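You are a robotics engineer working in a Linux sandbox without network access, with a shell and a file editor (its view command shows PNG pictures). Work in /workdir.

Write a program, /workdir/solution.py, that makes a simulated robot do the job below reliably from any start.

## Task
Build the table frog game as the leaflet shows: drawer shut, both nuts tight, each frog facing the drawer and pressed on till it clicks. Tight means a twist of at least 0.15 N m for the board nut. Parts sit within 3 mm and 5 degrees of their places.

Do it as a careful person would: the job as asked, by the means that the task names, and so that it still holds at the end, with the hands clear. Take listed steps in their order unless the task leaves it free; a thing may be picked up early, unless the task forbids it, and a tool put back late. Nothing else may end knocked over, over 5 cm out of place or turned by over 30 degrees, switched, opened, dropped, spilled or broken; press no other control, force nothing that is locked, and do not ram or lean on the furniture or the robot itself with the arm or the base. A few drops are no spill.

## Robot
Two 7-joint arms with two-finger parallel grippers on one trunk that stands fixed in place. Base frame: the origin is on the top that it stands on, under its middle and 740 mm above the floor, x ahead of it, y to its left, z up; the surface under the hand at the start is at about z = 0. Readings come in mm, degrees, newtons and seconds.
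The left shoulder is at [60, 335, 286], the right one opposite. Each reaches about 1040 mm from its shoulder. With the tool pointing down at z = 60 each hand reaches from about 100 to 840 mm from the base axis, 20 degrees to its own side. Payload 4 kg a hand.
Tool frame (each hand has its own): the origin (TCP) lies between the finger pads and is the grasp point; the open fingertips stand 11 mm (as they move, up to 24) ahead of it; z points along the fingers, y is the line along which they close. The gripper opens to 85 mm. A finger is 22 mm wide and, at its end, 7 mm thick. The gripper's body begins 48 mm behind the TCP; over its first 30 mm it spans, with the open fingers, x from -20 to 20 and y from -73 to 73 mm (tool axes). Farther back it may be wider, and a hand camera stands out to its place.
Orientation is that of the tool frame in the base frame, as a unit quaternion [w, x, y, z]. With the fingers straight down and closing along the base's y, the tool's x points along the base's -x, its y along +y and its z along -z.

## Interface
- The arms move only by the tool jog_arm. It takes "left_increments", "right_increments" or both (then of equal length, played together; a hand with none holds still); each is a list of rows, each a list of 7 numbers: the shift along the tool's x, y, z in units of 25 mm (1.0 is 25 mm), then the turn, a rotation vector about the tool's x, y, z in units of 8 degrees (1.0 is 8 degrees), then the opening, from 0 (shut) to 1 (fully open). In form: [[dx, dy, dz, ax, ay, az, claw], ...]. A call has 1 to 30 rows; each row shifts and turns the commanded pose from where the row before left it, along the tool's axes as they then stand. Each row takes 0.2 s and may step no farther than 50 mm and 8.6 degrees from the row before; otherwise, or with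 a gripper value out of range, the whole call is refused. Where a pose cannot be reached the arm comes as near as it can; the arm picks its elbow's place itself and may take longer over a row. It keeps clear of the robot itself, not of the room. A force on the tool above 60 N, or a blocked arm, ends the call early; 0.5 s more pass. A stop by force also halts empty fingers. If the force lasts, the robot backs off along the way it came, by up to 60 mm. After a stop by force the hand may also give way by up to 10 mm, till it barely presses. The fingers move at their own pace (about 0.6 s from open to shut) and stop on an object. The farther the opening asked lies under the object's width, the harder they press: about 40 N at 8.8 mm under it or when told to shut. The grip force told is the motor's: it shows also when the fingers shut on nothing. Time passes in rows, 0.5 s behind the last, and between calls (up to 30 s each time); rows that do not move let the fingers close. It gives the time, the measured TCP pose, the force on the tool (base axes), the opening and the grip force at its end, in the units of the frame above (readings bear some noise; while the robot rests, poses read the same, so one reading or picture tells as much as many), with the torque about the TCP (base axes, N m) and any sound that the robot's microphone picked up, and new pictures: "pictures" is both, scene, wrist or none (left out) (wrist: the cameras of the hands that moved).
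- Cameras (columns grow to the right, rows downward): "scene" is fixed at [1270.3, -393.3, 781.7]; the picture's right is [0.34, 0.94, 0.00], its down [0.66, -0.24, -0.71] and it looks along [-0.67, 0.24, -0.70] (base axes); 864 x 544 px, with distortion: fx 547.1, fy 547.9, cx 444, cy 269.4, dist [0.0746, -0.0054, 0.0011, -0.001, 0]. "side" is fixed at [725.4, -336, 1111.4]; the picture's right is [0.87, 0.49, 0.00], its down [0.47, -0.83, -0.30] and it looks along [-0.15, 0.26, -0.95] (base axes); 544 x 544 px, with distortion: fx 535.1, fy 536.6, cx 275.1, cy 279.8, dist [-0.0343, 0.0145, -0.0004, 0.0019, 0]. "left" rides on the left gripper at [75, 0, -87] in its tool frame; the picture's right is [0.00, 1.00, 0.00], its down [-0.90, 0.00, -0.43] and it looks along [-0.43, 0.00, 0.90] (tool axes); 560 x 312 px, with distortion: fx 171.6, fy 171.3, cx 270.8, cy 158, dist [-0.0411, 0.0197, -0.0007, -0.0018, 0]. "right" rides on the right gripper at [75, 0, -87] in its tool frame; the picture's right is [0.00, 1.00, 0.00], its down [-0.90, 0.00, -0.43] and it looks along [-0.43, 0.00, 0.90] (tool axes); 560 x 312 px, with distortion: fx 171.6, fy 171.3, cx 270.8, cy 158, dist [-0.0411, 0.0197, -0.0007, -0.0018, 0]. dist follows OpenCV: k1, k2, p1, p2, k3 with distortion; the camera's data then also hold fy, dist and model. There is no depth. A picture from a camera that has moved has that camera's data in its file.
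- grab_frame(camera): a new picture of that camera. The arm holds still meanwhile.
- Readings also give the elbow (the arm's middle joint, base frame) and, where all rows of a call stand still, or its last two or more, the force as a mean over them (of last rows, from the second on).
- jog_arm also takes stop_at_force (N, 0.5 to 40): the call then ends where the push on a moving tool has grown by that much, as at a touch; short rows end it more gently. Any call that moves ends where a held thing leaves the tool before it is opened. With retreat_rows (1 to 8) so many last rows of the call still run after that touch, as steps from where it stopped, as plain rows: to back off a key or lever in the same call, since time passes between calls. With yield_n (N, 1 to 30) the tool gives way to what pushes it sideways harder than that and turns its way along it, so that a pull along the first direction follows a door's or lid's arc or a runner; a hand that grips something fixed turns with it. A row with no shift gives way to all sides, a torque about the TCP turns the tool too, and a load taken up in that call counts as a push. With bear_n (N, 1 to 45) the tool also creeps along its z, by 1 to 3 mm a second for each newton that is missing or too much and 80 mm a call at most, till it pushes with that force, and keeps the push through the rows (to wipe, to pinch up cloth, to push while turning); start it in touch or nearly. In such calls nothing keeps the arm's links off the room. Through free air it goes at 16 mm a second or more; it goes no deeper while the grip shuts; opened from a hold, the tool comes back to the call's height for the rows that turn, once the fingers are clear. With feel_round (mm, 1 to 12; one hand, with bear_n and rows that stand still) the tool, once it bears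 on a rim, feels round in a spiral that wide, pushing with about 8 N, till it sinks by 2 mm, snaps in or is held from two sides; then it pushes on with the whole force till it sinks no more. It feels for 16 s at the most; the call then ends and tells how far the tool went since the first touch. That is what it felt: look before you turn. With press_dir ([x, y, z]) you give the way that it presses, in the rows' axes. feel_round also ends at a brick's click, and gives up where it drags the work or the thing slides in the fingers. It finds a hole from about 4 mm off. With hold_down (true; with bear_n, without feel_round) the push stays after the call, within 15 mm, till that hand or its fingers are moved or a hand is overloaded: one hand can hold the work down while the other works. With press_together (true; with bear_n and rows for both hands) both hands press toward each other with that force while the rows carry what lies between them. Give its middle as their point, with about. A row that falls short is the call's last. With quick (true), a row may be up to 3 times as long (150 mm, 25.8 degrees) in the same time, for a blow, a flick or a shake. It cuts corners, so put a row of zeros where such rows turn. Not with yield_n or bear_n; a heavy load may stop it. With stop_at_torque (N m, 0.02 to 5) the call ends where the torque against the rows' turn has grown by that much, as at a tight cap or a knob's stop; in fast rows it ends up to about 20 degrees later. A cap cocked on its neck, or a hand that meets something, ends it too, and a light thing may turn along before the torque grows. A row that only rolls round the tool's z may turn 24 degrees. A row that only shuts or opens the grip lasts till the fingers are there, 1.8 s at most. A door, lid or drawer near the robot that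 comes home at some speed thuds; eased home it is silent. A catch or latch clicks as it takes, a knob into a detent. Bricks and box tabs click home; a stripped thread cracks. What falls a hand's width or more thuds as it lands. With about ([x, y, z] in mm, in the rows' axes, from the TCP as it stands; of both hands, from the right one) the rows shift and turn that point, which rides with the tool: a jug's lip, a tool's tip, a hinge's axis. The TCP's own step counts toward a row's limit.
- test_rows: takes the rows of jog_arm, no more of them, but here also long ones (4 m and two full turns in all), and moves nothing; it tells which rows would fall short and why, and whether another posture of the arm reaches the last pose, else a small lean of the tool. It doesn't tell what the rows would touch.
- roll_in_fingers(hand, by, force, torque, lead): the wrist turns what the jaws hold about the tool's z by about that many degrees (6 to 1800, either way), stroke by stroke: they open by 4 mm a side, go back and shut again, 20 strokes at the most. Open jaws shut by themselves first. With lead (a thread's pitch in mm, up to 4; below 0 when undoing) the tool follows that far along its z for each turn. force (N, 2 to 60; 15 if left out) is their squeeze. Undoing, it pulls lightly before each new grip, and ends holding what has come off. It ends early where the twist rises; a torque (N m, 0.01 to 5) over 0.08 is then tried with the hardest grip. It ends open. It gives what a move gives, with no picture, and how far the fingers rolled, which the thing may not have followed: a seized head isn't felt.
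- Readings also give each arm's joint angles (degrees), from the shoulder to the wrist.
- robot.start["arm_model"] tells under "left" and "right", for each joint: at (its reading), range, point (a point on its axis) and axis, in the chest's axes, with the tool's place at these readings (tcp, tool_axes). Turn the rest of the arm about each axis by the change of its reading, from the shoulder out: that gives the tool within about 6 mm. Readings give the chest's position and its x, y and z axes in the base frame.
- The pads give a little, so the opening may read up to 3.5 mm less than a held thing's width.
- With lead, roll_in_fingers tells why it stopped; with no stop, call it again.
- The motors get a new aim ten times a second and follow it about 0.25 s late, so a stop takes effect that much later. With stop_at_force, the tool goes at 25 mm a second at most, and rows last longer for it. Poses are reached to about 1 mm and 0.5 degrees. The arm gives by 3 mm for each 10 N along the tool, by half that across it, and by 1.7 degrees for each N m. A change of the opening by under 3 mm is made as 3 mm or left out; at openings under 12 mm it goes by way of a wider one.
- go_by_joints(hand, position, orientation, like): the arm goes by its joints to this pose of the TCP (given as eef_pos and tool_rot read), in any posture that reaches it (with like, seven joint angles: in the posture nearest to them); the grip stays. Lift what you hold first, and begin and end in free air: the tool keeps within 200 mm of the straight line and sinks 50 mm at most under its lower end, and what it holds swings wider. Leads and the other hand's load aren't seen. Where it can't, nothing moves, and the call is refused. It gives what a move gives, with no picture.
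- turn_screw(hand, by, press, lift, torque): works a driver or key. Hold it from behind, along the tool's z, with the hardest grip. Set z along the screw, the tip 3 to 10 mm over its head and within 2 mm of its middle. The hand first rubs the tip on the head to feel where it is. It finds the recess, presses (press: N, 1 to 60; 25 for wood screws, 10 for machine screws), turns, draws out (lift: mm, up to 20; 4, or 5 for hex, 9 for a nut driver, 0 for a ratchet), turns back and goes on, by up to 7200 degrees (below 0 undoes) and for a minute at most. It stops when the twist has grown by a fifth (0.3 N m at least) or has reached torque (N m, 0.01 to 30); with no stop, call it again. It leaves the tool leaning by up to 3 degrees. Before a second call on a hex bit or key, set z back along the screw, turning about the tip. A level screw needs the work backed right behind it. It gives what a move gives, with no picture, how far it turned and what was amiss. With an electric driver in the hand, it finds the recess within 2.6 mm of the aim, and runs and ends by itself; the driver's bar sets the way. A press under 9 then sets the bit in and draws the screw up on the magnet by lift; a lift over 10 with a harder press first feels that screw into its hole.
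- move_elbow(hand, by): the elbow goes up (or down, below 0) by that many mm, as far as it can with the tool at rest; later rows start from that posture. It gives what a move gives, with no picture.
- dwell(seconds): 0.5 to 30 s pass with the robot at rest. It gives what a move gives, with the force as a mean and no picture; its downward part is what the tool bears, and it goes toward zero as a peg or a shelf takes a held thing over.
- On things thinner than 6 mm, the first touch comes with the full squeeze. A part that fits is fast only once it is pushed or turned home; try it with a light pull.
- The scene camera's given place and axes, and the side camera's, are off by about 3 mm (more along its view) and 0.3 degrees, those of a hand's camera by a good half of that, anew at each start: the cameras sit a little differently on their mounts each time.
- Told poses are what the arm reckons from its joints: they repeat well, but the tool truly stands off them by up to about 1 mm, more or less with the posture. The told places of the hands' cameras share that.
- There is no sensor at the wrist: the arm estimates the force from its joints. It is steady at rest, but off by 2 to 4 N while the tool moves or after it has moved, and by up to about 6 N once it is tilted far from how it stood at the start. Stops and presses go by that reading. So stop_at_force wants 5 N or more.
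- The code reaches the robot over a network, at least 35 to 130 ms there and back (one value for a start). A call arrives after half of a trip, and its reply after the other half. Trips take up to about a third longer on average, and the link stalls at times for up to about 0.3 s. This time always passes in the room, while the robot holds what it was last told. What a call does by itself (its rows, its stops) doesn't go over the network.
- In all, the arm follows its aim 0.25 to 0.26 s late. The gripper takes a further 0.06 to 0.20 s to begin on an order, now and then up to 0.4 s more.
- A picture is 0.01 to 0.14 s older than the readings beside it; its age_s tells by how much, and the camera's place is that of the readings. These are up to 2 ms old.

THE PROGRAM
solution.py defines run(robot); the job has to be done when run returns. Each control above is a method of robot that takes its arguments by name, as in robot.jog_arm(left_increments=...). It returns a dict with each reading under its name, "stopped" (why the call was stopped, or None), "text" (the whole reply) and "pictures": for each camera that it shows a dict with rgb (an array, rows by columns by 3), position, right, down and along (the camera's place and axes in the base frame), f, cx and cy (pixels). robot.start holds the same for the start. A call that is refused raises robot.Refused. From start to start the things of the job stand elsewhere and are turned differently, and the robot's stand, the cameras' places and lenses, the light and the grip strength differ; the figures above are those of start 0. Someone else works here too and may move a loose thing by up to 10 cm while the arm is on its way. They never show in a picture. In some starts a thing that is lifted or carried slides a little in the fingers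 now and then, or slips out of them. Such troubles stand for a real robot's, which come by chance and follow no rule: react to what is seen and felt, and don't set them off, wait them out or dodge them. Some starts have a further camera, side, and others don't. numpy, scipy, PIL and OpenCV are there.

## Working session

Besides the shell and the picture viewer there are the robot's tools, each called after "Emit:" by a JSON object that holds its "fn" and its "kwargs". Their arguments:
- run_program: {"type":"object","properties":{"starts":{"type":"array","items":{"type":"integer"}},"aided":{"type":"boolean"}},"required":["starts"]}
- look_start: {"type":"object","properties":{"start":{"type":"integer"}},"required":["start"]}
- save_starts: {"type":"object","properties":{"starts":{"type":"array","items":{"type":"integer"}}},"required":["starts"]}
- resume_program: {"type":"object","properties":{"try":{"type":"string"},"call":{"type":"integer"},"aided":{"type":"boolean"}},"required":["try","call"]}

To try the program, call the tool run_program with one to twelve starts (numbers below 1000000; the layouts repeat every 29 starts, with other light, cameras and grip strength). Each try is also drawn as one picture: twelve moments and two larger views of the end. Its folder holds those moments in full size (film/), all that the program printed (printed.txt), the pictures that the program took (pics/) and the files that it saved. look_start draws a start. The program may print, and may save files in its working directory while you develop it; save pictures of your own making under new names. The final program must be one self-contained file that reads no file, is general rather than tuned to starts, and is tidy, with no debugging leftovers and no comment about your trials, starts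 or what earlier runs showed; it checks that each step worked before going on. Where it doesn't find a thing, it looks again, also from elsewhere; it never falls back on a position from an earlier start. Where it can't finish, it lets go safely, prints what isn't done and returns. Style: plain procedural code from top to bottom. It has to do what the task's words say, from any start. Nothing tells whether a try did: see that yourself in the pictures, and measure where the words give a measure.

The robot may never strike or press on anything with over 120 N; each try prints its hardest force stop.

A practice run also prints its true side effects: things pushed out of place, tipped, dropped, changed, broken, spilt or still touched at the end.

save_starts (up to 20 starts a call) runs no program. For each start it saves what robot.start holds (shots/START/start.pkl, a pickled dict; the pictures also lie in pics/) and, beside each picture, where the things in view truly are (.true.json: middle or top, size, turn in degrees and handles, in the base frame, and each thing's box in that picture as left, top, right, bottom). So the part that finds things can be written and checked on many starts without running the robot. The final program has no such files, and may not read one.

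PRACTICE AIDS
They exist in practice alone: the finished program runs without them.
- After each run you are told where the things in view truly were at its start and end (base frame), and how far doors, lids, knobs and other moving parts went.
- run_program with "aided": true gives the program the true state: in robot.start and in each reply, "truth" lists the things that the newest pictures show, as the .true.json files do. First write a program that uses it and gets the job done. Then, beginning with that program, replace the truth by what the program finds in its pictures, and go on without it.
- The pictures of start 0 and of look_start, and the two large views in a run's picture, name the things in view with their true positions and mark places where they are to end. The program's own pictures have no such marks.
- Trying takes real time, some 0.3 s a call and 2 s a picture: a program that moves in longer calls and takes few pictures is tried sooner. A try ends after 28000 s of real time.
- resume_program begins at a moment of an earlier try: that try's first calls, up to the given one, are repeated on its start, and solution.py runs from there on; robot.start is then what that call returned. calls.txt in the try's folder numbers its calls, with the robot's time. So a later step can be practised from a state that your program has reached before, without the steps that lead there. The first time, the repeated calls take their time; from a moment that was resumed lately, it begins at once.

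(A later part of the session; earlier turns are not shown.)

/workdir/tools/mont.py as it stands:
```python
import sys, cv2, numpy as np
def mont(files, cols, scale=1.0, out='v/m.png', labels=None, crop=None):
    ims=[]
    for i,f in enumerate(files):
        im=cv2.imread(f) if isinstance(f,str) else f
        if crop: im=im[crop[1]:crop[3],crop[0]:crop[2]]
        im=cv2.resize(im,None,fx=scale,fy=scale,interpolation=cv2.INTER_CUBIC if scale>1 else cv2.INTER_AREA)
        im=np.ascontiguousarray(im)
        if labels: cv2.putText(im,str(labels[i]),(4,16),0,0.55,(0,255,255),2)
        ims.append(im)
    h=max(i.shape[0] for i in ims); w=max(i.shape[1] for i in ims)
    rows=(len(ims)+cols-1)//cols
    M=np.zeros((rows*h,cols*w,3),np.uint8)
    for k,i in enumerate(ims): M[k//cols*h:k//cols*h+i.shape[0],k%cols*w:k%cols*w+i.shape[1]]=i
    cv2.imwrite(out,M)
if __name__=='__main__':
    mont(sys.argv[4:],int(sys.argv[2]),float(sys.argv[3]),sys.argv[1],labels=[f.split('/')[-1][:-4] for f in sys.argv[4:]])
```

View /workdir/v/m.png

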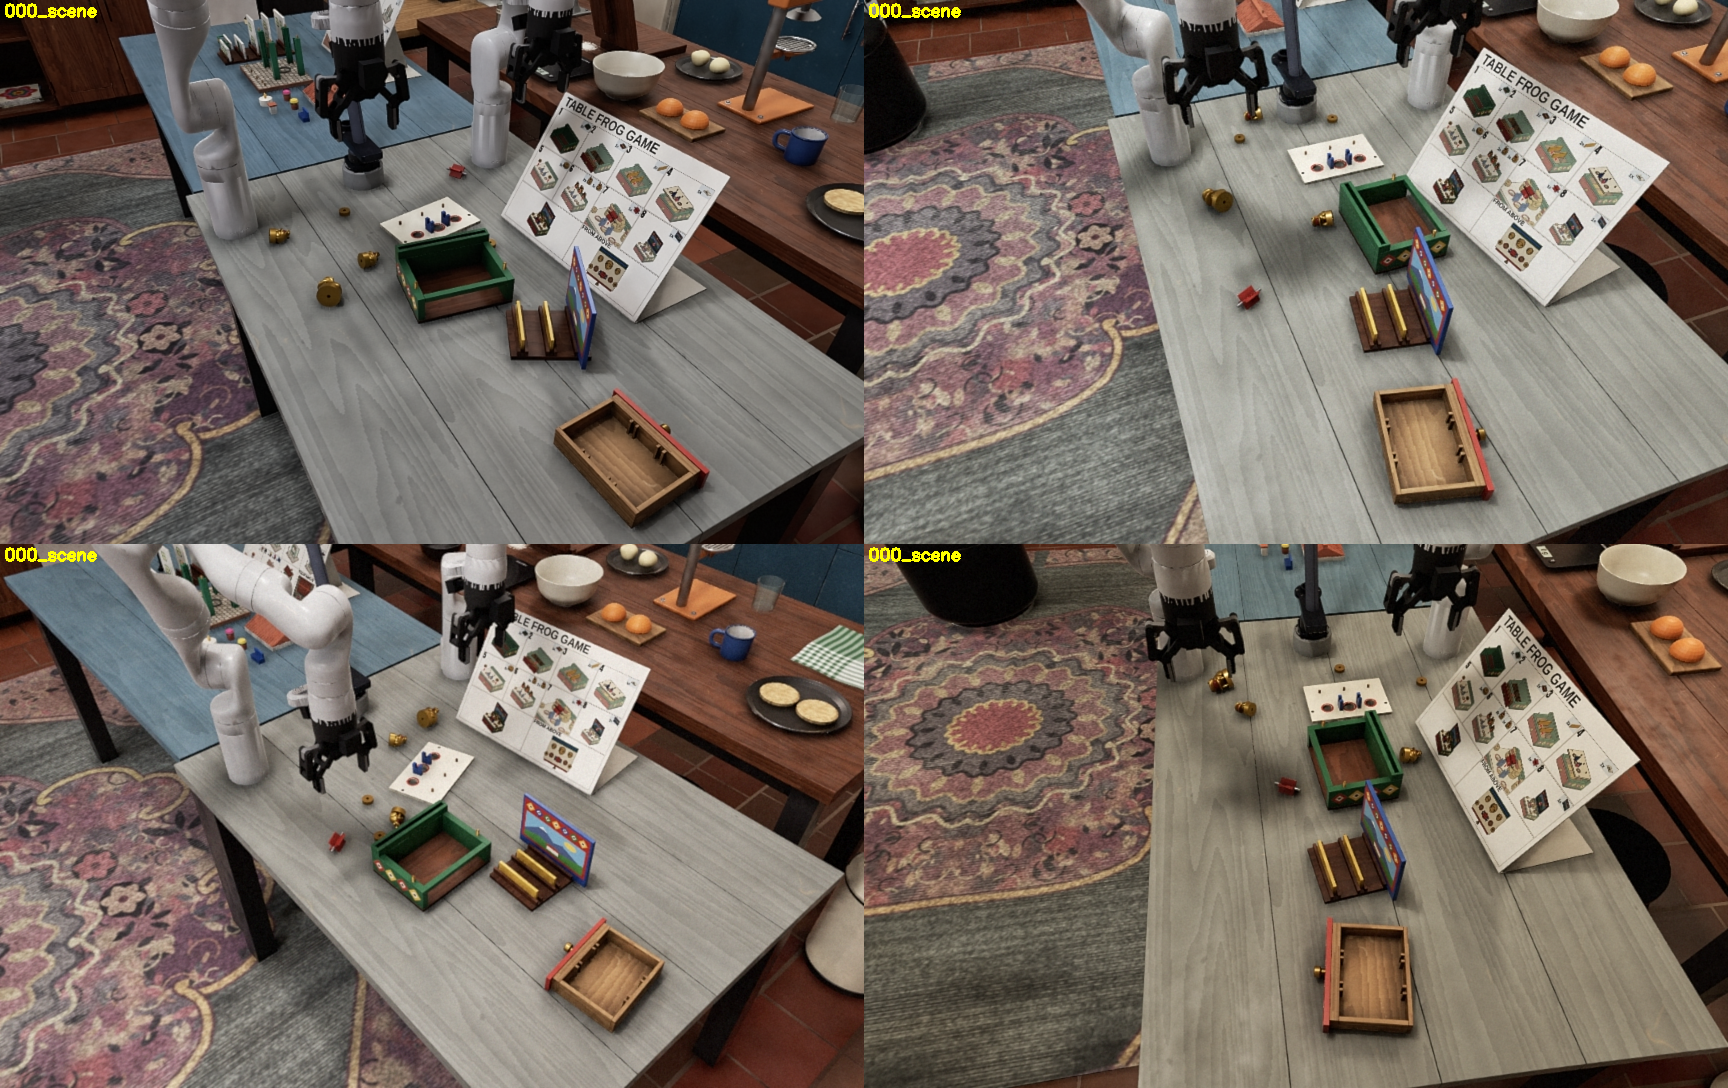

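```bash
cd /workdir; mkdir -p dev; cat > dev/base0.py <<'E'
import numpy as np, cv2, pickle, os, sys, time
from scipy.spatial.transform import Rotation as Rot
np.set_printoptions(precision=2, suppress=True, linewidth=160)
S = {}
CAM_P = np.array([75., 0, -87])
CAM_R = np.array([[0, 1, 0], [-0.9023, 0, -0.4311], [-0.4311, 0, 0.9023]]).T  # columns right, down, along in tool axes

def unit(v):
    v = np.asarray(v, float); return v / np.linalg.norm(v)
def qmat(q): return Rot.from_quat([q[1], q[2], q[3], q[0]]).as_matrix()
def matq(R):
    q = Rot.from_matrix(R).as_quat(); return [float(q[3]), float(q[0]), float(q[1]), float(q[2])]
def rz(a): return Rot.from_euler('z', a, degrees=True).as_matrix()
def ry(a): return Rot.from_euler('y', a, degrees=True).as_matrix()
def rx(a): return Rot.from_euler('x', a, degrees=True).as_matrix()
DOWN = np.diag([-1., 1, -1])
def begin(robot):
    S['robot'] = robot; S['r'] = robot.start; S['grip'] = {h: min(1., robot.start[h + '_gripper_width'] / 85) for h in ('left', 'right')}; S['n'] = 0
def pose(h):
    r = S['r']; return np.array(r[h + '_eef_pos'], float), qmat(r[h + '_tool_rot'])
def rows_to(p, R, p1, R1, g, step=45., turn=8.):
    rv = Rot.from_matrix(R.T @ R1).as_rotvec()
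    n = max(1, int(np.ceil(max(np.linalg.norm(p1 - p) / step, np.degrees(np.linalg.norm(rv)) / turn))))
    rows = []
    for i in range(n):
        Ri = R @ Rot.from_rotvec(rv * i / n).as_matrix()
        rows.append([*(Ri.T @ (p1 - p) / n / 25).tolist(), *(np.degrees(rv) / n / 8).tolist(), float(g)])
    return rows
def jog(h, rows, **kw):
    for i in range(0, len(rows), 30):
        r = S['robot'].jog_arm(**{h + '_increments': rows[i:i + 30]}, **kw); S['r'] = r
        if r['stopped']: print('STOP', r['stopped']); break
    return r
def move(h, p1, R1=None, g=None, step=45., **kw):
    p, R = pose(h)
    if R1 is None: R1 = R
    if g is not None: S['grip'][h] = g
    r = jog(h, rows_to(p, R, np.array(p1, float), R1, S['grip'][h], step), **kw)
    p, R = pose(h)
    print('move', h, np.array(p1, float), '->', p, 'rot err %.2f' % np.degrees(Rot.from_matrix(R.T @ R1).magnitude()), 'F', r[h + '_ft_force'], 'w', r[h + '_gripper_width'], 'q', r[h + '_joint angles'], 't', r['t'])
    return r
def snap(cam, name):
    r = S['robot'].grab_frame(camera=cam)
    pic = r['pictures'][cam]
    pickle.dump({'pic': pic, 'r': {k: v for k, v in r.items() if k != 'pictures'}}, open(name + '.pkl', 'wb'))
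    return pic
def cam_pose(eye, at, down):
    a = unit(np.array(at, float) - eye); d = unit(down - a * np.dot(down, a)); r = np.cross(d, a)
    R = np.array([r, d, a]).T @ CAM_R.T
    return np.array(eye) - R @ CAM_P, R
E
cat dev/base0.py > solution.py; cat >> solution.py <<'E'

def run(robot):
    begin(robot)
    print(os.getcwd(), os.listdir('.'), sys.version, os.path.exists('/workdir/dev'), [a for a in dir(robot) if not a.startswith('_')])
    r = move('left', [250, 330, 450]); print(r['text']); print(r.keys())
    Y = rz(4)
    foot = np.array([434, 321, 0.]) + Y @ [0, -96, 0]
    up = Y @ unit([0, 134, 265]); nrm = Y @ unit([0, -265, 134]); ex = Y @ [1, 0, 0]
    k = 0
    for v in (235, 160):
        for u in ((-150, -50, 50, 150) if v == 235 else (150, 50, -50, -150)):
            at = foot + up * v + ex * u
            eye = at + nrm * 150 + up * 25
            p, R = cam_pose(eye, at, -up)
            move('right', p, R, g=1)
            snap('right', 'leaf%d' % k); k += 1
    for u in (-150, -50, 50, 150):
        at = foot + up * 50 + ex * u
        eye = at + nrm * 150 + up * 130
        p, R = cam_pose(eye, at + up * 80, -up)
        move('right', p, R, g=1)
        snap('right', 'leaf%d' % k); k += 1
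E
```

```text
(no output)
```

Emit:
{"fn": "run_program", "kwargs": {"starts": [0], "aided": true}}

```text
start 0: the program ran to its end; ended at 23 s after 25 calls; force stops 0; side effects: none; picture: runs/003_start0/film.png
truly, at the start (base frame, mm): frog game cabinet middle [471.0, 63.0, 40.0], turned 19.0 degrees; lane drawer middle [917.0, -156.0, 19.0], turned -53.0 degrees; lane divider middle [668.0, 13.0, 26.0], turned -22.0 degrees; lane divider middle [687.0, 59.0, 26.0], turned -22.0 degrees; painted backboard middle [706.0, 105.0, 74.0], turned -22.0 degrees; hole board middle [212.0, 103.0, 19.0], turned -12.0 degrees; mill wheel middle [561.0, -141.0, 13.0], turned -63.0 degrees; board nut middle [308.0, -33.0, 7.0], turned 28.0 degrees; board nut middle [346.0, -221.0, 7.0], turned 62.0 degrees; big brass frog middle [409.0, -207.0, 19.0], turned 114.0 degrees; small brass frog middle [408.0, -121.0, 14.0], turned -92.0 degrees; small brass frog middle [175.0, -116.0, 14.0], turned -78.0 degrees; leaflet middle [434.0, 321.0, 133.0], turned 4.0 degrees; board holder middle [687.0, 59.0, 11.0], turned -22.0 degrees
truly, at the end (base frame, mm): frog game cabinet middle [471.0, 63.0, 40.0], turned 19.0 degrees; lane drawer middle [917.0, -156.0, 19.0], turned -53.0 degrees; lane divider middle [668.0, 13.0, 26.0], turned -22.0 degrees; lane divider middle [687.0, 59.0, 26.0], turned -22.0 degrees; painted backboard middle [706.0, 105.0, 74.0], turned -22.0 degrees; hole board middle [212.0, 103.0, 19.0], turned -12.0 degrees; mill wheel middle [561.0, -141.0, 13.0], turned -63.0 degrees; board nut middle [308.0, -33.0, 7.0], turned 28.0 degrees; board nut middle [346.0, -221.0, 7.0], turned 62.0 degrees; big brass frog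 middle [409.0, -207.0, 19.0], turned 114.0 degrees; small brass frog middle [408.0, -121.0, 14.0], turned -92.0 degrees; small brass frog middle [175.0, -116.0, 14.0], turned -78.0 degrees; leaflet middle [434.0, 321.0, 133.0], turned 4.0 degrees; board holder middle [687.0, 59.0, 11.0], turned -22.0 degrees
les: [-11.6, 17.1, -46.2, 87.5, 12.4, 80.7, 144.6]
right_elbow: [175.1, -361.0, 688.9]
left joints allow a turn about the tool's z of: [0.0, -360.0]
chest position: [0.0, -0.3, 285.6]
chest axes: [[1.0, 0.0, 0.0], [0.0, 1.0, 0.0], [0.0, 0.0, 1.0]]
dict_keys(['stopped', 'text', 't', 'left_eef_pos', 'left_tool_rot', 'left_ft_force', 'left_torque', 'left_gripper_width', 'left_grip_force', 'left_joint angles', 'left_elbow', 'right_eef_pos', 'right_tool_rot', 'right_ft_force', 'right_torque', 'right_gripper_width', 'right_grip_force', 'right_joint angles', 'right_elbow', "left joints allow a turn about the tool's z of", 'chest position', 'chest axes', 'truth', 'pictures'])
move right [287.23 269.59 209.8 ] -> [287.9 269.7 210.1] rot err 0.15 F [2.7, -0.3, -1.5] w 85.3 q [6.1, 99.0, -92.7, 116.8, -24.5, -32.9, 120.2] t 5.8
move right [386.99 276.56 209.8 ] -> [384.6 277.3 209.3] rot err 0.14 F [2.5, -1.7, -0.1] w 85.3 q [1.4, 91.4, -85.6, 102.5, -32.3, -12.1, 123.3] t 7.9
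move right [486.74 283.54 209.8 ] -> [487.3 282.9 210.3] rot err 0.04 F [-0.4, -1.2, -0.2] w 85.3 q [2.4, 82.0, -72.4, 84.0, -38.5, 11.5, 120.7] t 9.3
move right [586.5  290.51 209.8 ] -> [588.5 289.8 209.4] rot err 0.21 F [1.4, -0.2, -0.2] w 85.3 q [8.4, 79.9, -60.8, 60.2, -35.1, 32.1, 109.2] t 11.5
move right [588.86 256.75 142.87] -> [588.5 257.7 144. ] rot err 0.21 F [1.3, -1.2, 0.1] w 85.3 q [4.2, 86.7, -62.6, 63.3, -33.5, 31.5, 116.3] t 12.6
move right [489.1  249.78 142.87] -> [489.3 248.  142.4] rot err 0.43 F [0.4, 0.9, 0.1] w 85.3 q [-2.0, 90.3, -72.3, 86.0, -33.9, 12.3, 125.6] t 14.1
move right [389.35 242.8  142.87] -> [389.5 243.2 143.1] rot err 0.10 F [1.3, 0.2, -1.0] w 85.3 q [-3.8, 100.9, -83.7, 104.5, -32.5, -10.7, 133.8] t 15.4
move right [289.59 235.83 142.87] -> [289.3 235.4 142.7] rot err 0.32 F [2.6, -1.4, -0.4] w 85.3 q [0.3, 111.7, -90.2, 119.9, -21.7, -32.6, 130.7] t 16.8
move right [290.79 218.71 128.36] -> [290.2 219.7 129. ] rot err 0.07 F [2.7, -1.0, -1.2] w 85.3 q [0.4, 102.7, -88.2, 121.3, -32.0, -36.6, 130.0] t 18.8
move right [390.54 225.69 128.36] -> [390.4 226.  128.6] rot err 0.23 F [0.3, -1.1, -0.8] w 85.3 q [-3.6, 91.0, -78.7, 105.8, -45.4, -12.2, 137.1] t 20.1
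move right [490.3  232.67 128.36] -> [490.8 232.9 128.2] rot err 0.23 F [1.1, 0.2, 0.3] w 85.3 q [0.9, 77.8, -59.5, 87.4, -50.0, 15.3, 129.9] t 21.4
move right [590.06 239.64 128.36] -> [589.4 239.5 128.9] rot err 0.35 F [-0.1, -0.5, -1.9] w 85.3 q [7.9, 76.2, -45.5, 65.0, -46.0, 35.2, 116.7] t 22.7
```

```bash
cd /workdir; ls -R runs/003_start0 | head -80; head -30 runs/003_start0/printed.txt; cat runs/003_start0/calls.txt | head -5
```

```text
runs/003_start0:
calls.txt
film
film.png
leaf0.pkl
leaf1.pkl
leaf10.pkl
leaf11.pkl
leaf2.pkl
leaf3.pkl
leaf4.pkl
leaf5.pkl
leaf6.pkl
leaf7.pkl
leaf8.pkl
leaf9.pkl
pics
printed.txt
solution.py

runs/003_start0/film:
00_0s.png
01_0s.png
02_6s.png
03_6s.png
04_12s.png
05_12s.png
06_17s.png
07_17s.png
08_23s.png
09_23s.png
10_23s.png
11_23s.png

runs/003_start0/pics:
000_left.json
000_left.png
000_right.json
000_right.png
000_scene.json
000_scene.png
000_side.json
000_side.png
004_right.json
004_right.png
006_right.json
006_right.png
008_right.json
008_right.png
011_right.json
011_right.png
013_right.json
013_right.png
015_right.json
015_right.png
017_right.json
017_right.png
020_right.json
020_right.png
022_right.json
022_right.png
024_right.json
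024_right.png
026_right.json
026_right.png
029_right.json
029_right.png
/workdir/runs/003_start0 ['.link', 'solution.py', 'printed.txt', 'pics'] 3.13.15 (main, Aug  5 2026, 12:25:43) [GCC 15.3.0] True ['Refused', 'start']
move left [250. 330. 450.] -> [248.6 330.5 450. ] rot err 0.41 F [-0.1, -1.7, -0.4] w 85.3 q [13.1, -17.0, 8.3, 93.8, 2.2, 102.7, 175.5] t 1.9
t: 1.9
left_eef_pos: [248.6, 330.5, 450.0]
left_tool_rot: [0.003, 0.001, 1.0, -0.002]
left_ft_force: [-0.1, -1.7, -0.4]
left_torque: [0.24, -0.05, 0.17]
left_gripper_width: 85.3
left_grip_force: 0.0
left_joint angles: [13.1, -17.0, 8.3, 93.8, 2.2, 102.7, 175.5]
left_elbow: [-57.2, 363.2, 689.0]
right_eef_pos: [424.9, -175.9, 330.5]
right_tool_rot: [0.0, 0.0, 1.0, 0.0]
right_ft_force: [-0.1, -0.1, -0.1]
right_torque: [0.11, -0.04, -0.05]
right_gripper_width: 85.3
right_grip_force: 0.0
right_joint angles: [-11.6, 17.1, -46.2, 87.5, 12.4, 80.7, 144.6]
right_elbow: [175.1, -361.0, 688.9]
left joints allow a turn about the tool's z of: [0.0, -360.0]
chest position: [0.0, -0.3, 285.6]
chest axes: [[1.0, 0.0, 0.0], [0.0, 1.0, 0.0], [0.0, 0.0, 1.0]]
dict_keys(['stopped', 'text', 't', 'left_eef_pos', 'left_tool_rot', 'left_ft_force', 'left_torque', 'left_gripper_width', 'left_grip_force', 'left_joint angles', 'left_elbow', 'right_eef_pos', 'right_tool_rot', 'right_ft_force', 'right_torque', 'right_gripper_width', 'right_grip_force', 'right_joint angles', 'right_elbow', "left joints allow a turn about the tool's z of", 'chest position', 'chest axes', 'truth', 'pictures'])
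move right [287.23 269.59 209.8 ] -> [287.9 269.7 210.1] rot err 0.15 F [2.7, -0.3, -1.5] w 85.3 q [6.1, 99.0, -92.7, 116.8, -24.5, -32.9, 120.2] t 5.8
move right [386.99 276.56 209.8 ] -> [384.6 277.3 209.3] rot err 0.14 F [2.5, -1.7, -0.1] w 85.3 q [1.4, 91.4, -85.6, 102.5, -32.3, -12.1, 123.3] t 7.9
move right [486.74 283.54 209.8 ] -> [487.3 282.9 210.3] rot err 0.04 F [-0.4, -1.2, -0.2] w 85.3 q [2.4, 82.0, -72.4, 84.0, -38.5, 11.5, 120.7] t 9.3
move right [586.5  290.51 209.8 ] -> [588.5 289.8 209.4] rot err 0.21 F [1.4, -0.2, -0.2] w 85.3 q [8.4, 79.9, -60.8, 60.2, -35.1, 32.1, 109.2] t 11.5
move right [588.86 256.75 142.87] -> [588.5 257.7 144. ] rot err 0.21 F [1.3, -1.2, 0.1] w 85.3 q [4.2, 86.7, -62.6, 63.3, -33.5, 31.5, 116.3] t 12.6
move right [489.1  249.78 142.87] -> [489.3 248.  142.4] rot err 0.43 F [0.4, 0.9, 0.1] w 85.3 q [-2.0, 90.3, -72.3, 86.0, -33.9, 12.3, 125.6] t 14.1
move right [389.35 242.8  142.87] -> [389.5 243.2 143.1] rot err 0.10 F [1.3, 0.2, -1.0] w 85.3 q [-3.8, 100.9, -83.7, 104.5, -32.5, -10.7, 133.8] t 15.4
1 1.9 s jog_arm
2 5.8 s jog_arm
3 5.9 s grab_frame
4 7.9 s jog_arm
5 8.0 s grab_frame
```

```bash
cd /workdir; cat > tools/cam.py <<'E'
import numpy as np, cv2, pickle, json
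def proj(c,P):
    P=np.asarray(P,float); d=P-np.array(c['position'])
    x=d@np.array(c['right']); y=d@np.array(c['down']); z=d@np.array(c['along'])
    x=x/z;y=y/z; k1,k2,p1,p2,k3=c['dist']; r2=x*x+y*y; k=1+k1*r2+k2*r2**2+k3*r2**3
    u=x*k+2*p1*x*y+p2*(r2+2*x*x); v=y*k+p1*(r2+2*y*y)+2*p2*x*y
    return np.stack([c['f']*u+c['cx'],c['fy']*v+c['cy']],-1)
def rect(c,o,ex,ey,w,h,s,interp=cv2.INTER_CUBIC):
    U,V=np.meshgrid(np.arange(int(w*s))/s,np.arange(int(h*s))/s)
    P=np.array(o)+U[...,None]*ex+V[...,None]*ey
    m=proj(c,P).astype(np.float32)
    return cv2.remap(c['rgb'],m[...,0],m[...,1],interp)[...,::-1]
def loadpic(path):
    c=json.load(open(path[:-4]+'.json')); c['rgb']=cv2.imread(path)[...,::-1].copy()
    for k in ('position','right','down','along','dist'): c[k]=np.array(c[k],float)
    return c
E
python3 tools/mont.py v/m.png 2 1.7 runs/003_start0/pics/{004,006,008,011}_right.png; python3 tools/mont.py v/m2.png 2 1.7 runs/003_start0/pics/{013,015,017,020,024,026}_right.png
```

```text
(no output)
```

View /workdir/v/m.png

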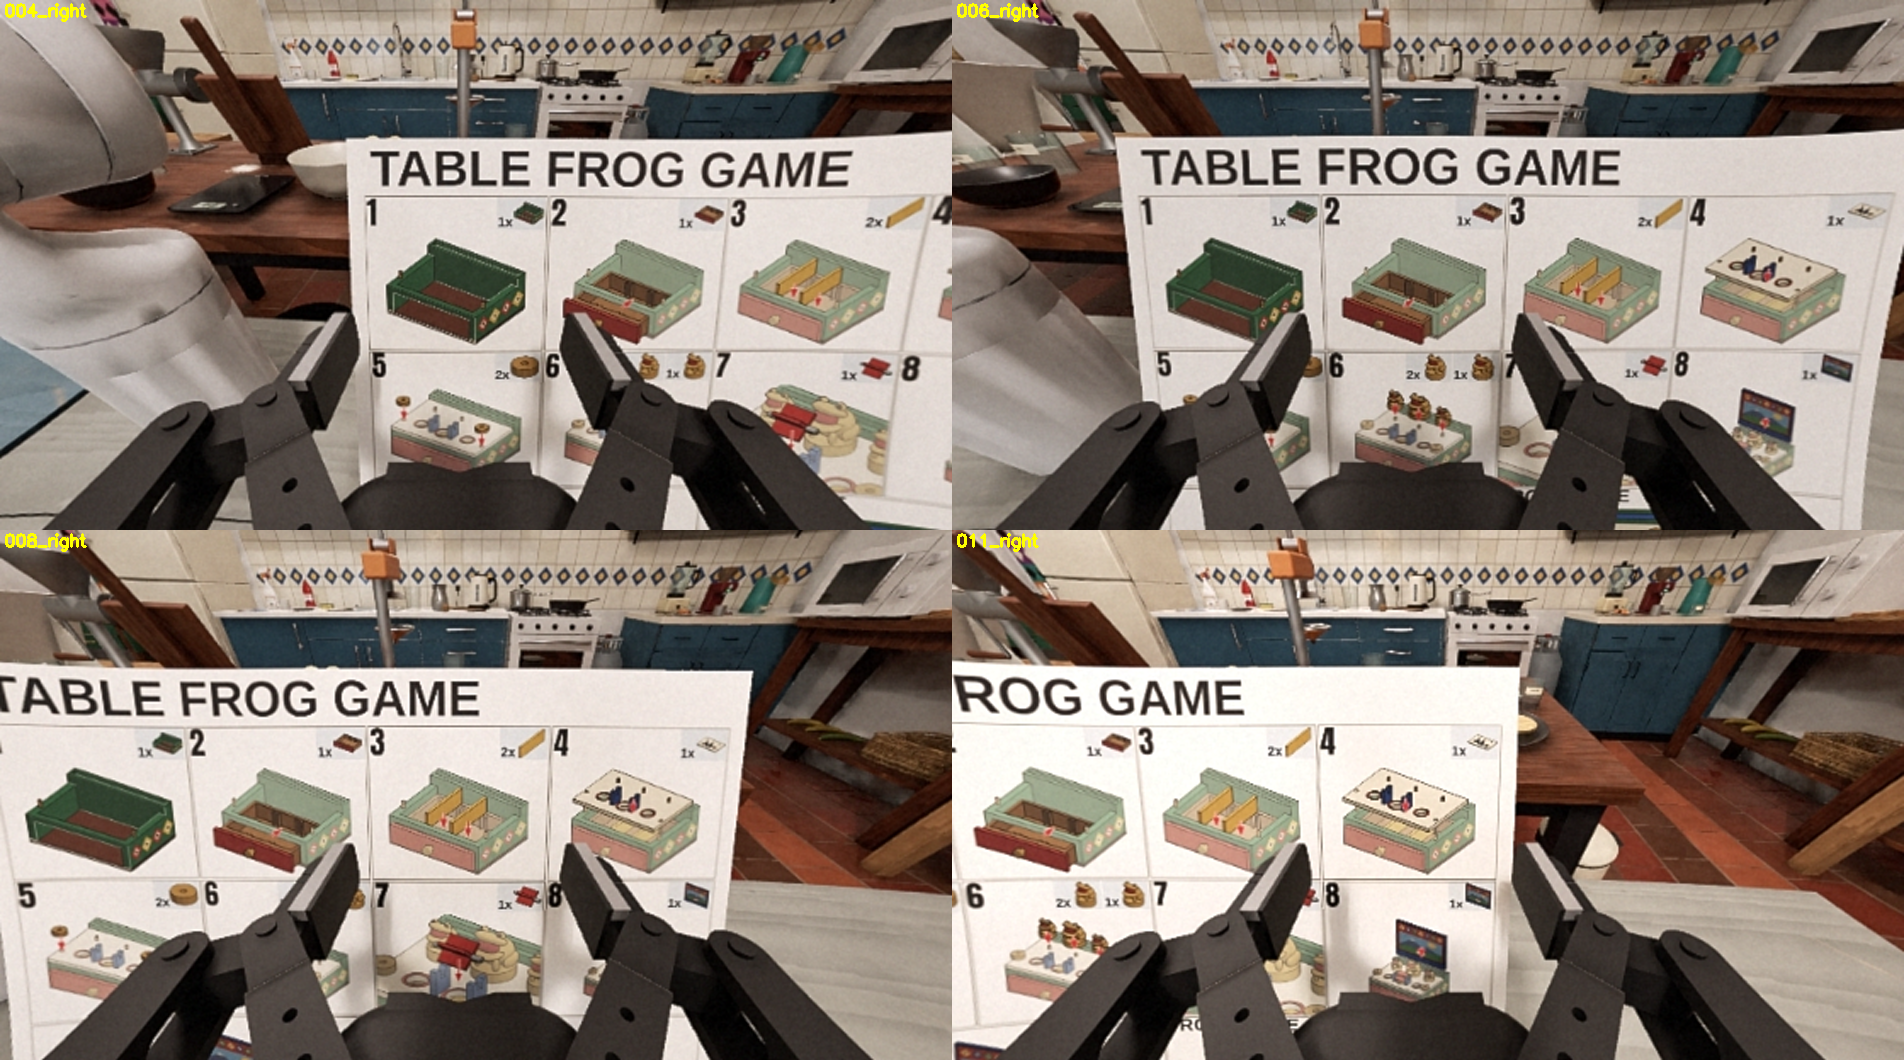

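View /workdir/v/m2.png

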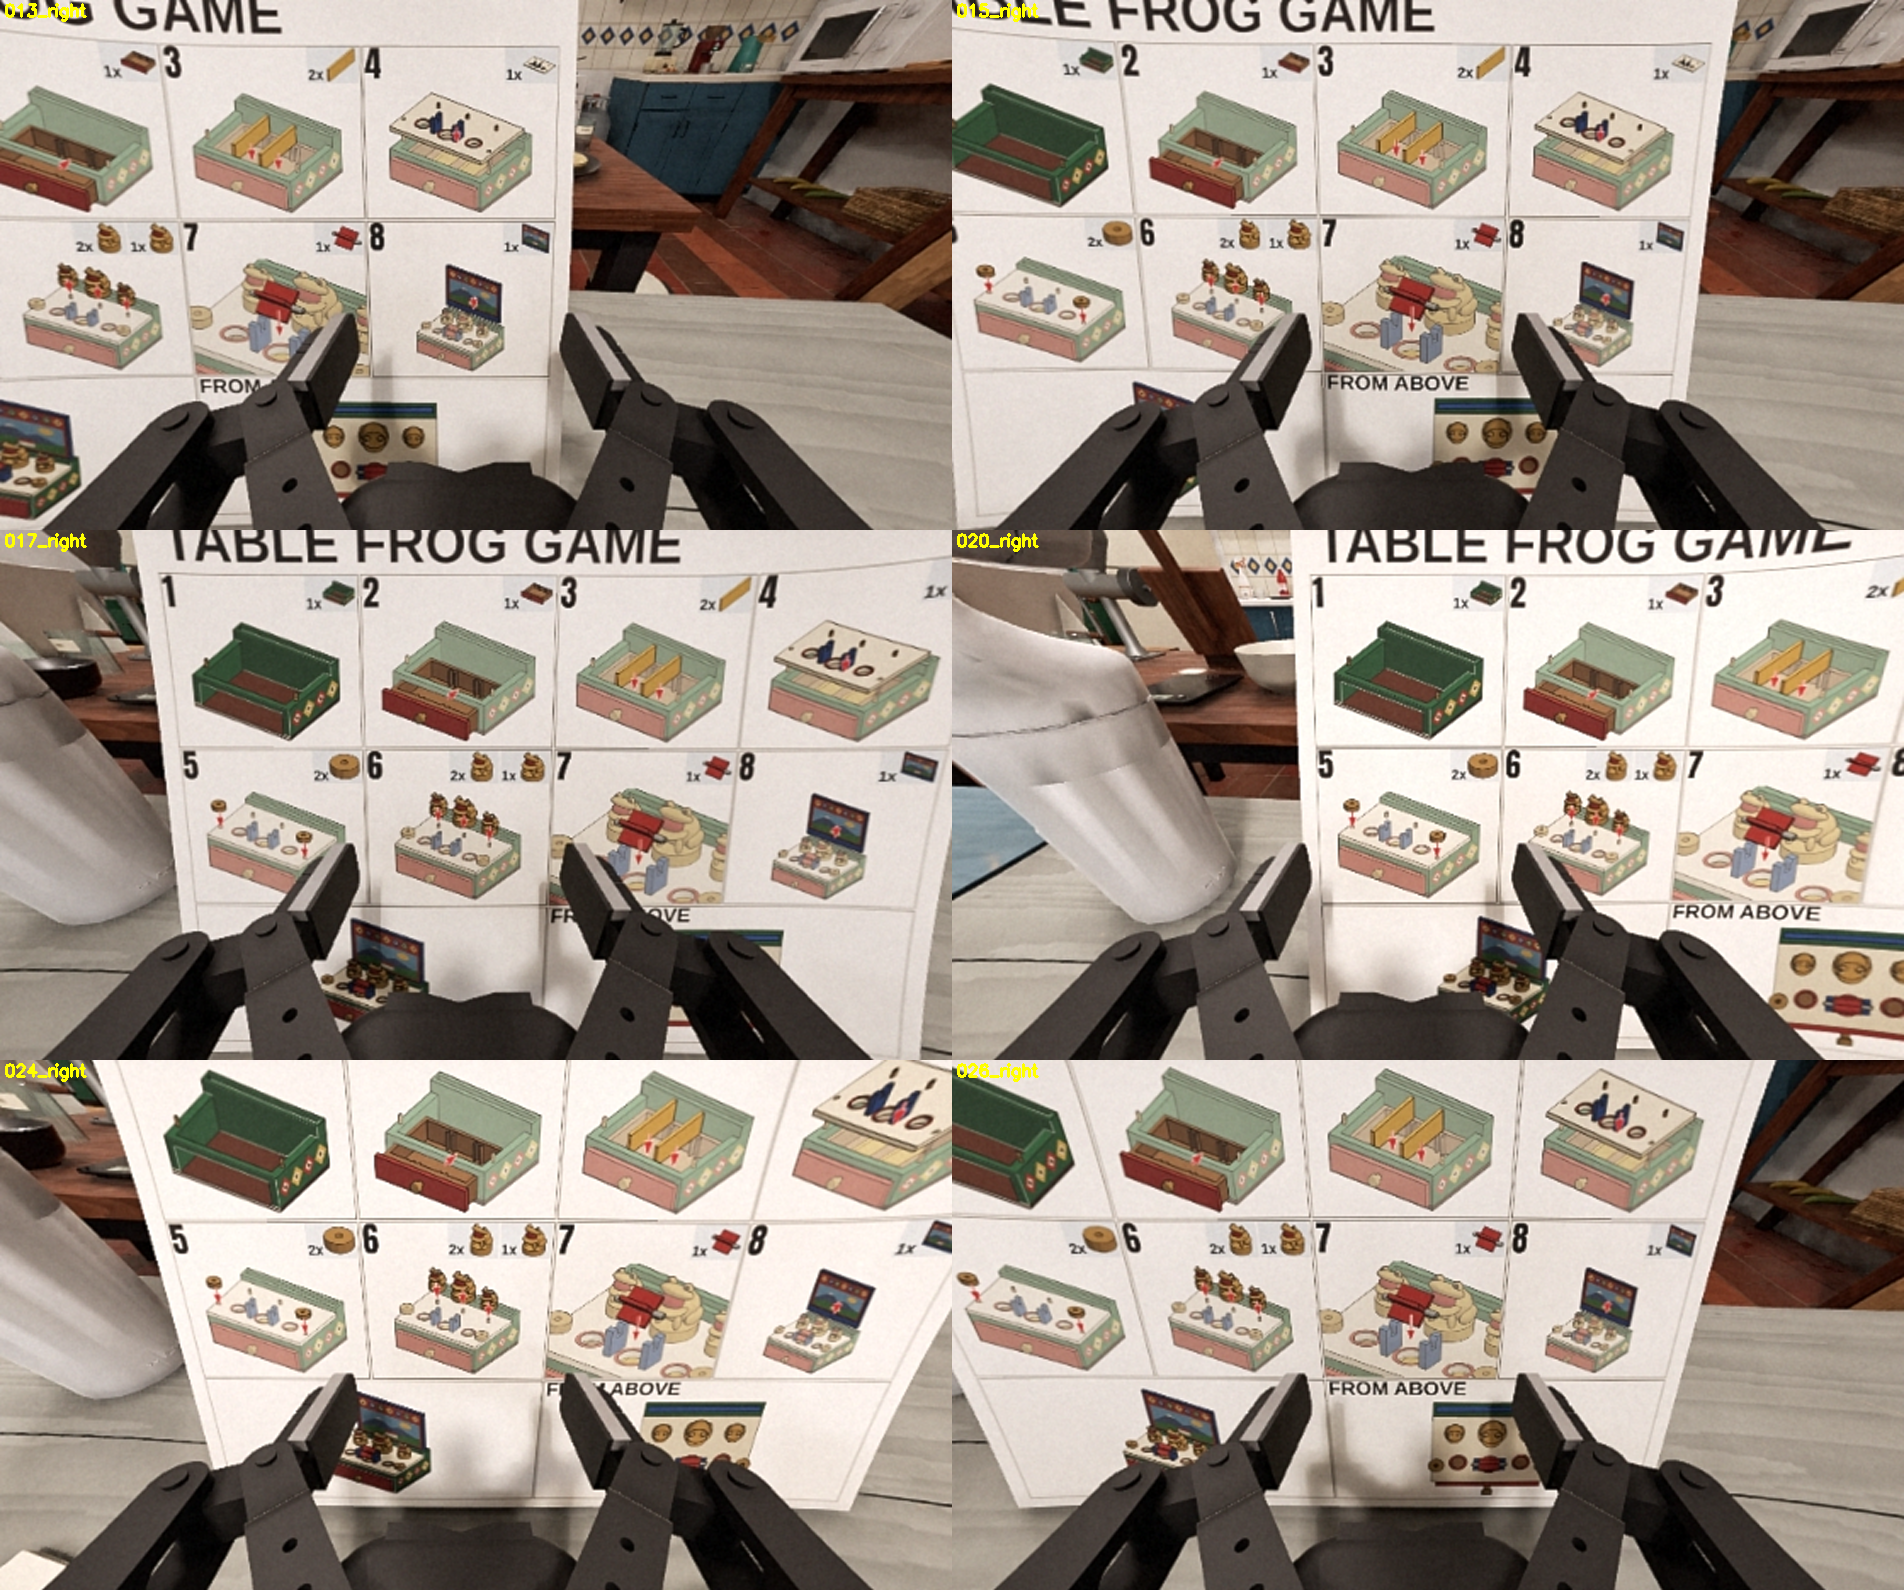

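```bash
cd /workdir; python3 - <<'E'
import json,collections
c=collections.defaultdict(collections.Counter)
for s in range(29):
    for x in json.load(open(f'shots/{s}/pics/000_scene.true.json'))['things']:
        c[x['name']][(tuple(x['size']),x['tilt'],x['centre'][2],tuple(x['foot_top_z']),tuple(k for k in x if k not in ('name','centre','size','yaw','tilt','foot_top_z','box')))]+=1
for k,v in c.items(): print(k,dict(v))
E
cat dev/base0.py > solution.py; cat >> solution.py <<'E'

def view(h, eye, at, down, name):
    p, R = cam_pose(np.array(eye, float), np.array(at, float), np.array(down, float))
    move(h, p, R, g=1)
    snap(h, name)
def over(h, xy, z, yaw, name, back=0, tilt=0):
    R = rz(yaw) @ DOWN @ ry(tilt)
    move(h, [xy[0], xy[1], z], R, g=1)
    snap(h, name)
def run(robot):
    begin(robot)
    print(robot.start['truth'])
    move('left', [250, 400, 450])
    # cabinet
    c = np.array([471, 63.]); Y = rz(19)[:2, :2]
    k = 0
    for off, z in (((20, 0), 200), ((60, 0), 125), ((130, 0), 130), ((-20, 0), 125), ((60, -80), 125), ((0, -80), 125), ((130, -80), 125), ((60, 60), 125)):
        over('right', c + Y @ off, z, 19, 'cab%d' % k); k += 1
    over('right', c + Y @ (0, -120), 150, 109, 'cab%d' % k); k += 1
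    over('right', c + Y @ (0, -120), 60, 109, 'cab%d' % k); k += 1
    over('right', c + Y @ (0, -50), 120, 109, 'cab%d' % k); k += 1
    over('right', c + Y @ (0, 30), 120, 109, 'cab%d' % k); k += 1
    over('right', c + Y @ (0, 30), 200, 60, 'cab%d' % k); k += 1
    c = np.array([212, 103.]); Y = rz(-12)[:2, :2]
    k = 0
    for off, z in (((60, 0), 150), ((60, 0), 70), ((120, 0), 70), ((10, 0), 70), ((60, -50), 70)):
        over('right', c + Y @ off, z, -12, 'brd%d' % k); k += 1
    over('right', c + Y @ (0, -20), 70, 78, 'brd%d' % k); k += 1
    over('right', c + Y @ (0, -80), 30, 78, 'brd%d' % k); k += 1
    over('right', c + Y @ (0, -100), 150, 30, 'brd%d' % k); k += 1
    k = 0
    for c in ((308, -33), (175, -116), (346, -221), (409, -207), (408, -121), (561, -141)):
        c = np.array(c, float)
        for yaw, off, z in ((0, 60, 55), (0, 0, 55), (90, 30, 55)):
            over('right', c + rz(yaw)[:2, 0] * off, z, yaw, 'sm%d' % k); k += 1
    c = np.array([687, 59.]); Y = rz(-22)[:2, :2]
    over('right', c + Y @ (0, -130), 180, 68, 'hold0')
    over('right', c + Y @ (0, -100), 70, 68, 'hold1')
    over('right', c + Y @ (0, -30), 80, 68, 'hold2')
    over('right', c + Y @ (0, -50), 180, -22, 'hold3')
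    over('right', c + Y @ (50, -40), 100, -22, 'hold4')
    over('right', c + Y @ (-100, -80), 180, -22, 'hold5')
    over('right', (800, -156), 120, 0, 'drw0', tilt=0)
    over('right', (850, -156), 120, 0, 'drw1', tilt=15)
    over('right', (900, -156), 120, 0, 'drw2', tilt=15)
    over('right', (900, -156), 120, 0, 'drw3', tilt=-15)
    over('right', (950, -156), 100, 0, 'drw4', tilt=-30)
    over('right', (900, -156), 90, 40, 'drw5', tilt=-20)
E

```

```text
frog game cabinet {((190.0, 150.0, 80.0), 0, 40.0, (0.0, 80.0), ()): 29}
lane drawer {((176.0, 152.0, 38.0), 0, 19.0, (0.0, 38.0), ()): 29}
lane divider {((103.0, 6.0, 31.0), 0, 26.0, (10.0, 41.0), ()): 58}
painted backboard {((180.0, 8.0, 128.0), 0, 74.0, (10.0, 138.0), ()): 29}
hole board {((190.0, 125.0, 37.0), 0, 19.0, (0.0, 37.0), ()): 29}
mill wheel {((58.0, 25.0, 25.0), 0, 13.0, (0.0, 25.0), ()): 29}
board nut {((26.0, 26.0, 13.0), 0, 7.0, (0.0, 13.0), ()): 58}
big brass frog {((46.0, 49.0, 56.0), 103, 19.0, (-15.0, 53.0), ()): 26, ((46.0, 49.0, 56.0), 0, 28.0, (0.0, 56.0), ()): 3}
small brass frog {((32.0, 35.0, 43.0), 102, 14.0, (-11.0, 38.0), ()): 58}
leaflet {((420.0, 193.0, 265.0), 0, 133.0, (0.0, 265.0), ()): 29}
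board holder {((120.0, 140.0, 22.0), 0, 11.0, (0.0, 22.0), ()): 27}
```

Emit:
{"fn": "run_program", "kwargs": {"starts": [0], "aided": true}}

```text
start 0: the program ran to its end; ended at 106 s after 103 calls; force stops 0; side effects: none; picture: runs/004_start0/film.png
truly, at the start (base frame, mm): frog game cabinet middle [471.0, 63.0, 40.0], turned 19.0 degrees; lane drawer middle [917.0, -156.0, 19.0], turned -53.0 degrees; lane divider middle [668.0, 13.0, 26.0], turned -22.0 degrees; lane divider middle [687.0, 59.0, 26.0], turned -22.0 degrees; painted backboard middle [706.0, 105.0, 74.0], turned -22.0 degrees; hole board middle [212.0, 103.0, 19.0], turned -12.0 degrees; mill wheel middle [561.0, -141.0, 13.0], turned -63.0 degrees; board nut middle [308.0, -33.0, 7.0], turned 28.0 degrees; board nut middle [346.0, -221.0, 7.0], turned 62.0 degrees; big brass frog middle [409.0, -207.0, 19.0], turned 114.0 degrees; small brass frog middle [408.0, -121.0, 14.0], turned -92.0 degrees; small brass frog middle [175.0, -116.0, 14.0], turned -78.0 degrees; leaflet middle [434.0, 321.0, 133.0], turned 4.0 degrees; board holder middle [687.0, 59.0, 11.0], turned -22.0 degrees
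truly, at the end (base frame, mm): frog game cabinet middle [471.0, 63.0, 40.0], turned 19.0 degrees; lane drawer middle [917.0, -156.0, 19.0], turned -53.0 degrees; lane divider middle [668.0, 13.0, 26.0], turned -22.0 degrees; lane divider middle [687.0, 59.0, 26.0], turned -22.0 degrees; painted backboard middle [706.0, 105.0, 74.0], turned -22.0 degrees; hole board middle [212.0, 103.0, 19.0], turned -12.0 degrees; mill wheel middle [561.0, -141.0, 13.0], turned -63.0 degrees; board nut middle [308.0, -33.0, 7.0], turned 28.0 degrees; board nut middle [346.0, -221.0, 7.0], turned 62.0 degrees; big brass frog middle [409.0, -207.0, 19.0], turned 114.0 degrees; small brass frog middle [408.0, -121.0, 14.0], turned -92.0 degrees; small brass frog middle [175.0, -116.0, 14.0], turned -78.0 degrees; board holder middle [687.0, 59.0, 11.0], turned -22.0 degrees; leaflet middle [434.0, 321.0, 133.0], turned 4.0 degrees
 -0.4, -0.7] w 85.3 q [-12.6, 68.7, -81.1, 112.4, 73.4, 74.1, 84.0] t 72.8
move right [408. -91.  55.] -> [407.9 -90.8  56.2] rot err 0.44 F [2.8, -1.3, -0.5] w 85.3 q [-8.3, 76.8, -88.7, 108.2, 77.4, 84.5, 170.9] t 76.0
move right [ 621. -141.   55.] -> [ 621.3 -140.3   54.2] rot err 0.11 F [0.5, 0.6, -0.8] w 85.3 q [-9.8, 76.9, -79.3, 70.6, 74.1, 84.5, 121.1] t 79.2
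move right [ 561. -141.   55.] -> [ 561.1 -141.8   55.6] rot err 0.32 F [2.4, -1.6, 0.2] w 85.3 q [-13.4, 74.6, -80.1, 85.0, 73.9, 81.8, 110.7] t 80.3
move right [ 561. -111.   55.] -> [ 561.2 -118.5   54.7] rot err 21.77 F [1.3, -1.1, 0.0] w 85.3 q [-10.1, 87.0, -97.6, 82.3, 87.5, 97.9, 175.6] t 83.1
move right [638.3  -61.53 180.  ] -> [ 564.  -117.4   58.7] rot err 0.53 F [1.6, -2.4, -0.5] w 85.3 q [-8.3, 92.0, -106.1, 81.5, 94.0, 105.7, 175.3] t 84.4
move right [649.54 -33.72  70.  ] -> [ 566.2 -116.5   58.8] rot err 0.53 F [0.8, -2.7, -1.2] w 85.3 q [-8.2, 91.9, -106.0, 80.9, 94.1, 105.5, 175.7] t 85.3
move right [675.76  31.18  80.  ] -> [ 567.8 -115.    58.8] rot err 0.94 F [1.2, -2.2, -1.3] w 85.3 q [-7.9, 91.8, -105.9, 80.4, 94.1, 105.4, 175.4] t 86.2
move right [668.27  12.64 180.  ] -> [667.6  12.3 180.6] rot err 0.35 F [0.7, 0.5, 0.5] w 85.3 q [23.6, 74.9, -92.1, 15.2, 87.9, 105.4, 118.4] t 89.4
move right [718.37   3.18 100.  ] -> [700.    6.  126.2] rot err 0.74 F [1.0, -2.8, 0.9] w 85.3 q [27.9, 79.2, -89.1, 1.4, 88.6, 100.2, 129.0] t 91.4
move right [564.31  22.29 180.  ] -> [564.5  21.7 179.8] rot err 0.42 F [-0.4, -0.2, -0.3] w 85.3 q [11.4, 72.1, -91.8, 55.4, 76.4, 101.7, 89.3] t 93.5
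move right [ 800. -156.  120.] -> [ 747.9 -117.1  132.4] rot err 4.64 F [1.7, -1.5, -0.4] w 85.3 q [14.8, 78.5, -85.8, 7.5, 84.5, 100.2, 153.0] t 96.3
move right [ 850. -156.  120.] -> [ 750.6 -118.9  131.6] rot err 16.37 F [0.2, -1.5, 0.7] w 85.3 q [16.8, 78.7, -85.3, 2.4, 84.9, 100.4, 156.1] t 97.6
move right [ 900. -156.  120.] -> [ 751.3 -119.1  131.4] rot err 16.34 F [0.5, -1.6, 0.7] w 85.3 q [17.2, 78.8, -85.2, 1.3, 85.0, 100.4, 156.8] t 98.7
move right [ 900. -156.  120.] -> [ 758.4 -122.   130.2] rot err 13.84 F [0.8, -0.1, 0.0] w 85.3 q [16.9, 78.9, -85.0, 1.2, 84.9, 99.2, 157.7] t 100.4
move right [ 950. -156.  100.] -> [ 804.1 -130.9  122. ] rot err 21.07 F [0.8, -1.2, 0.2] w 85.3 q [16.3, 79.9, -92.4, 1.2, 94.5, 91.1, 159.6] t 104.5
move right [ 900. -156.   90.] -> [ 822.2 -137.   114.9] rot err 34.98 F [0.7, -0.9, 0.9] w 85.3 q [14.5, 80.7, -95.6, 1.8, 96.0, 87.7, 169.4] t 105.9
```

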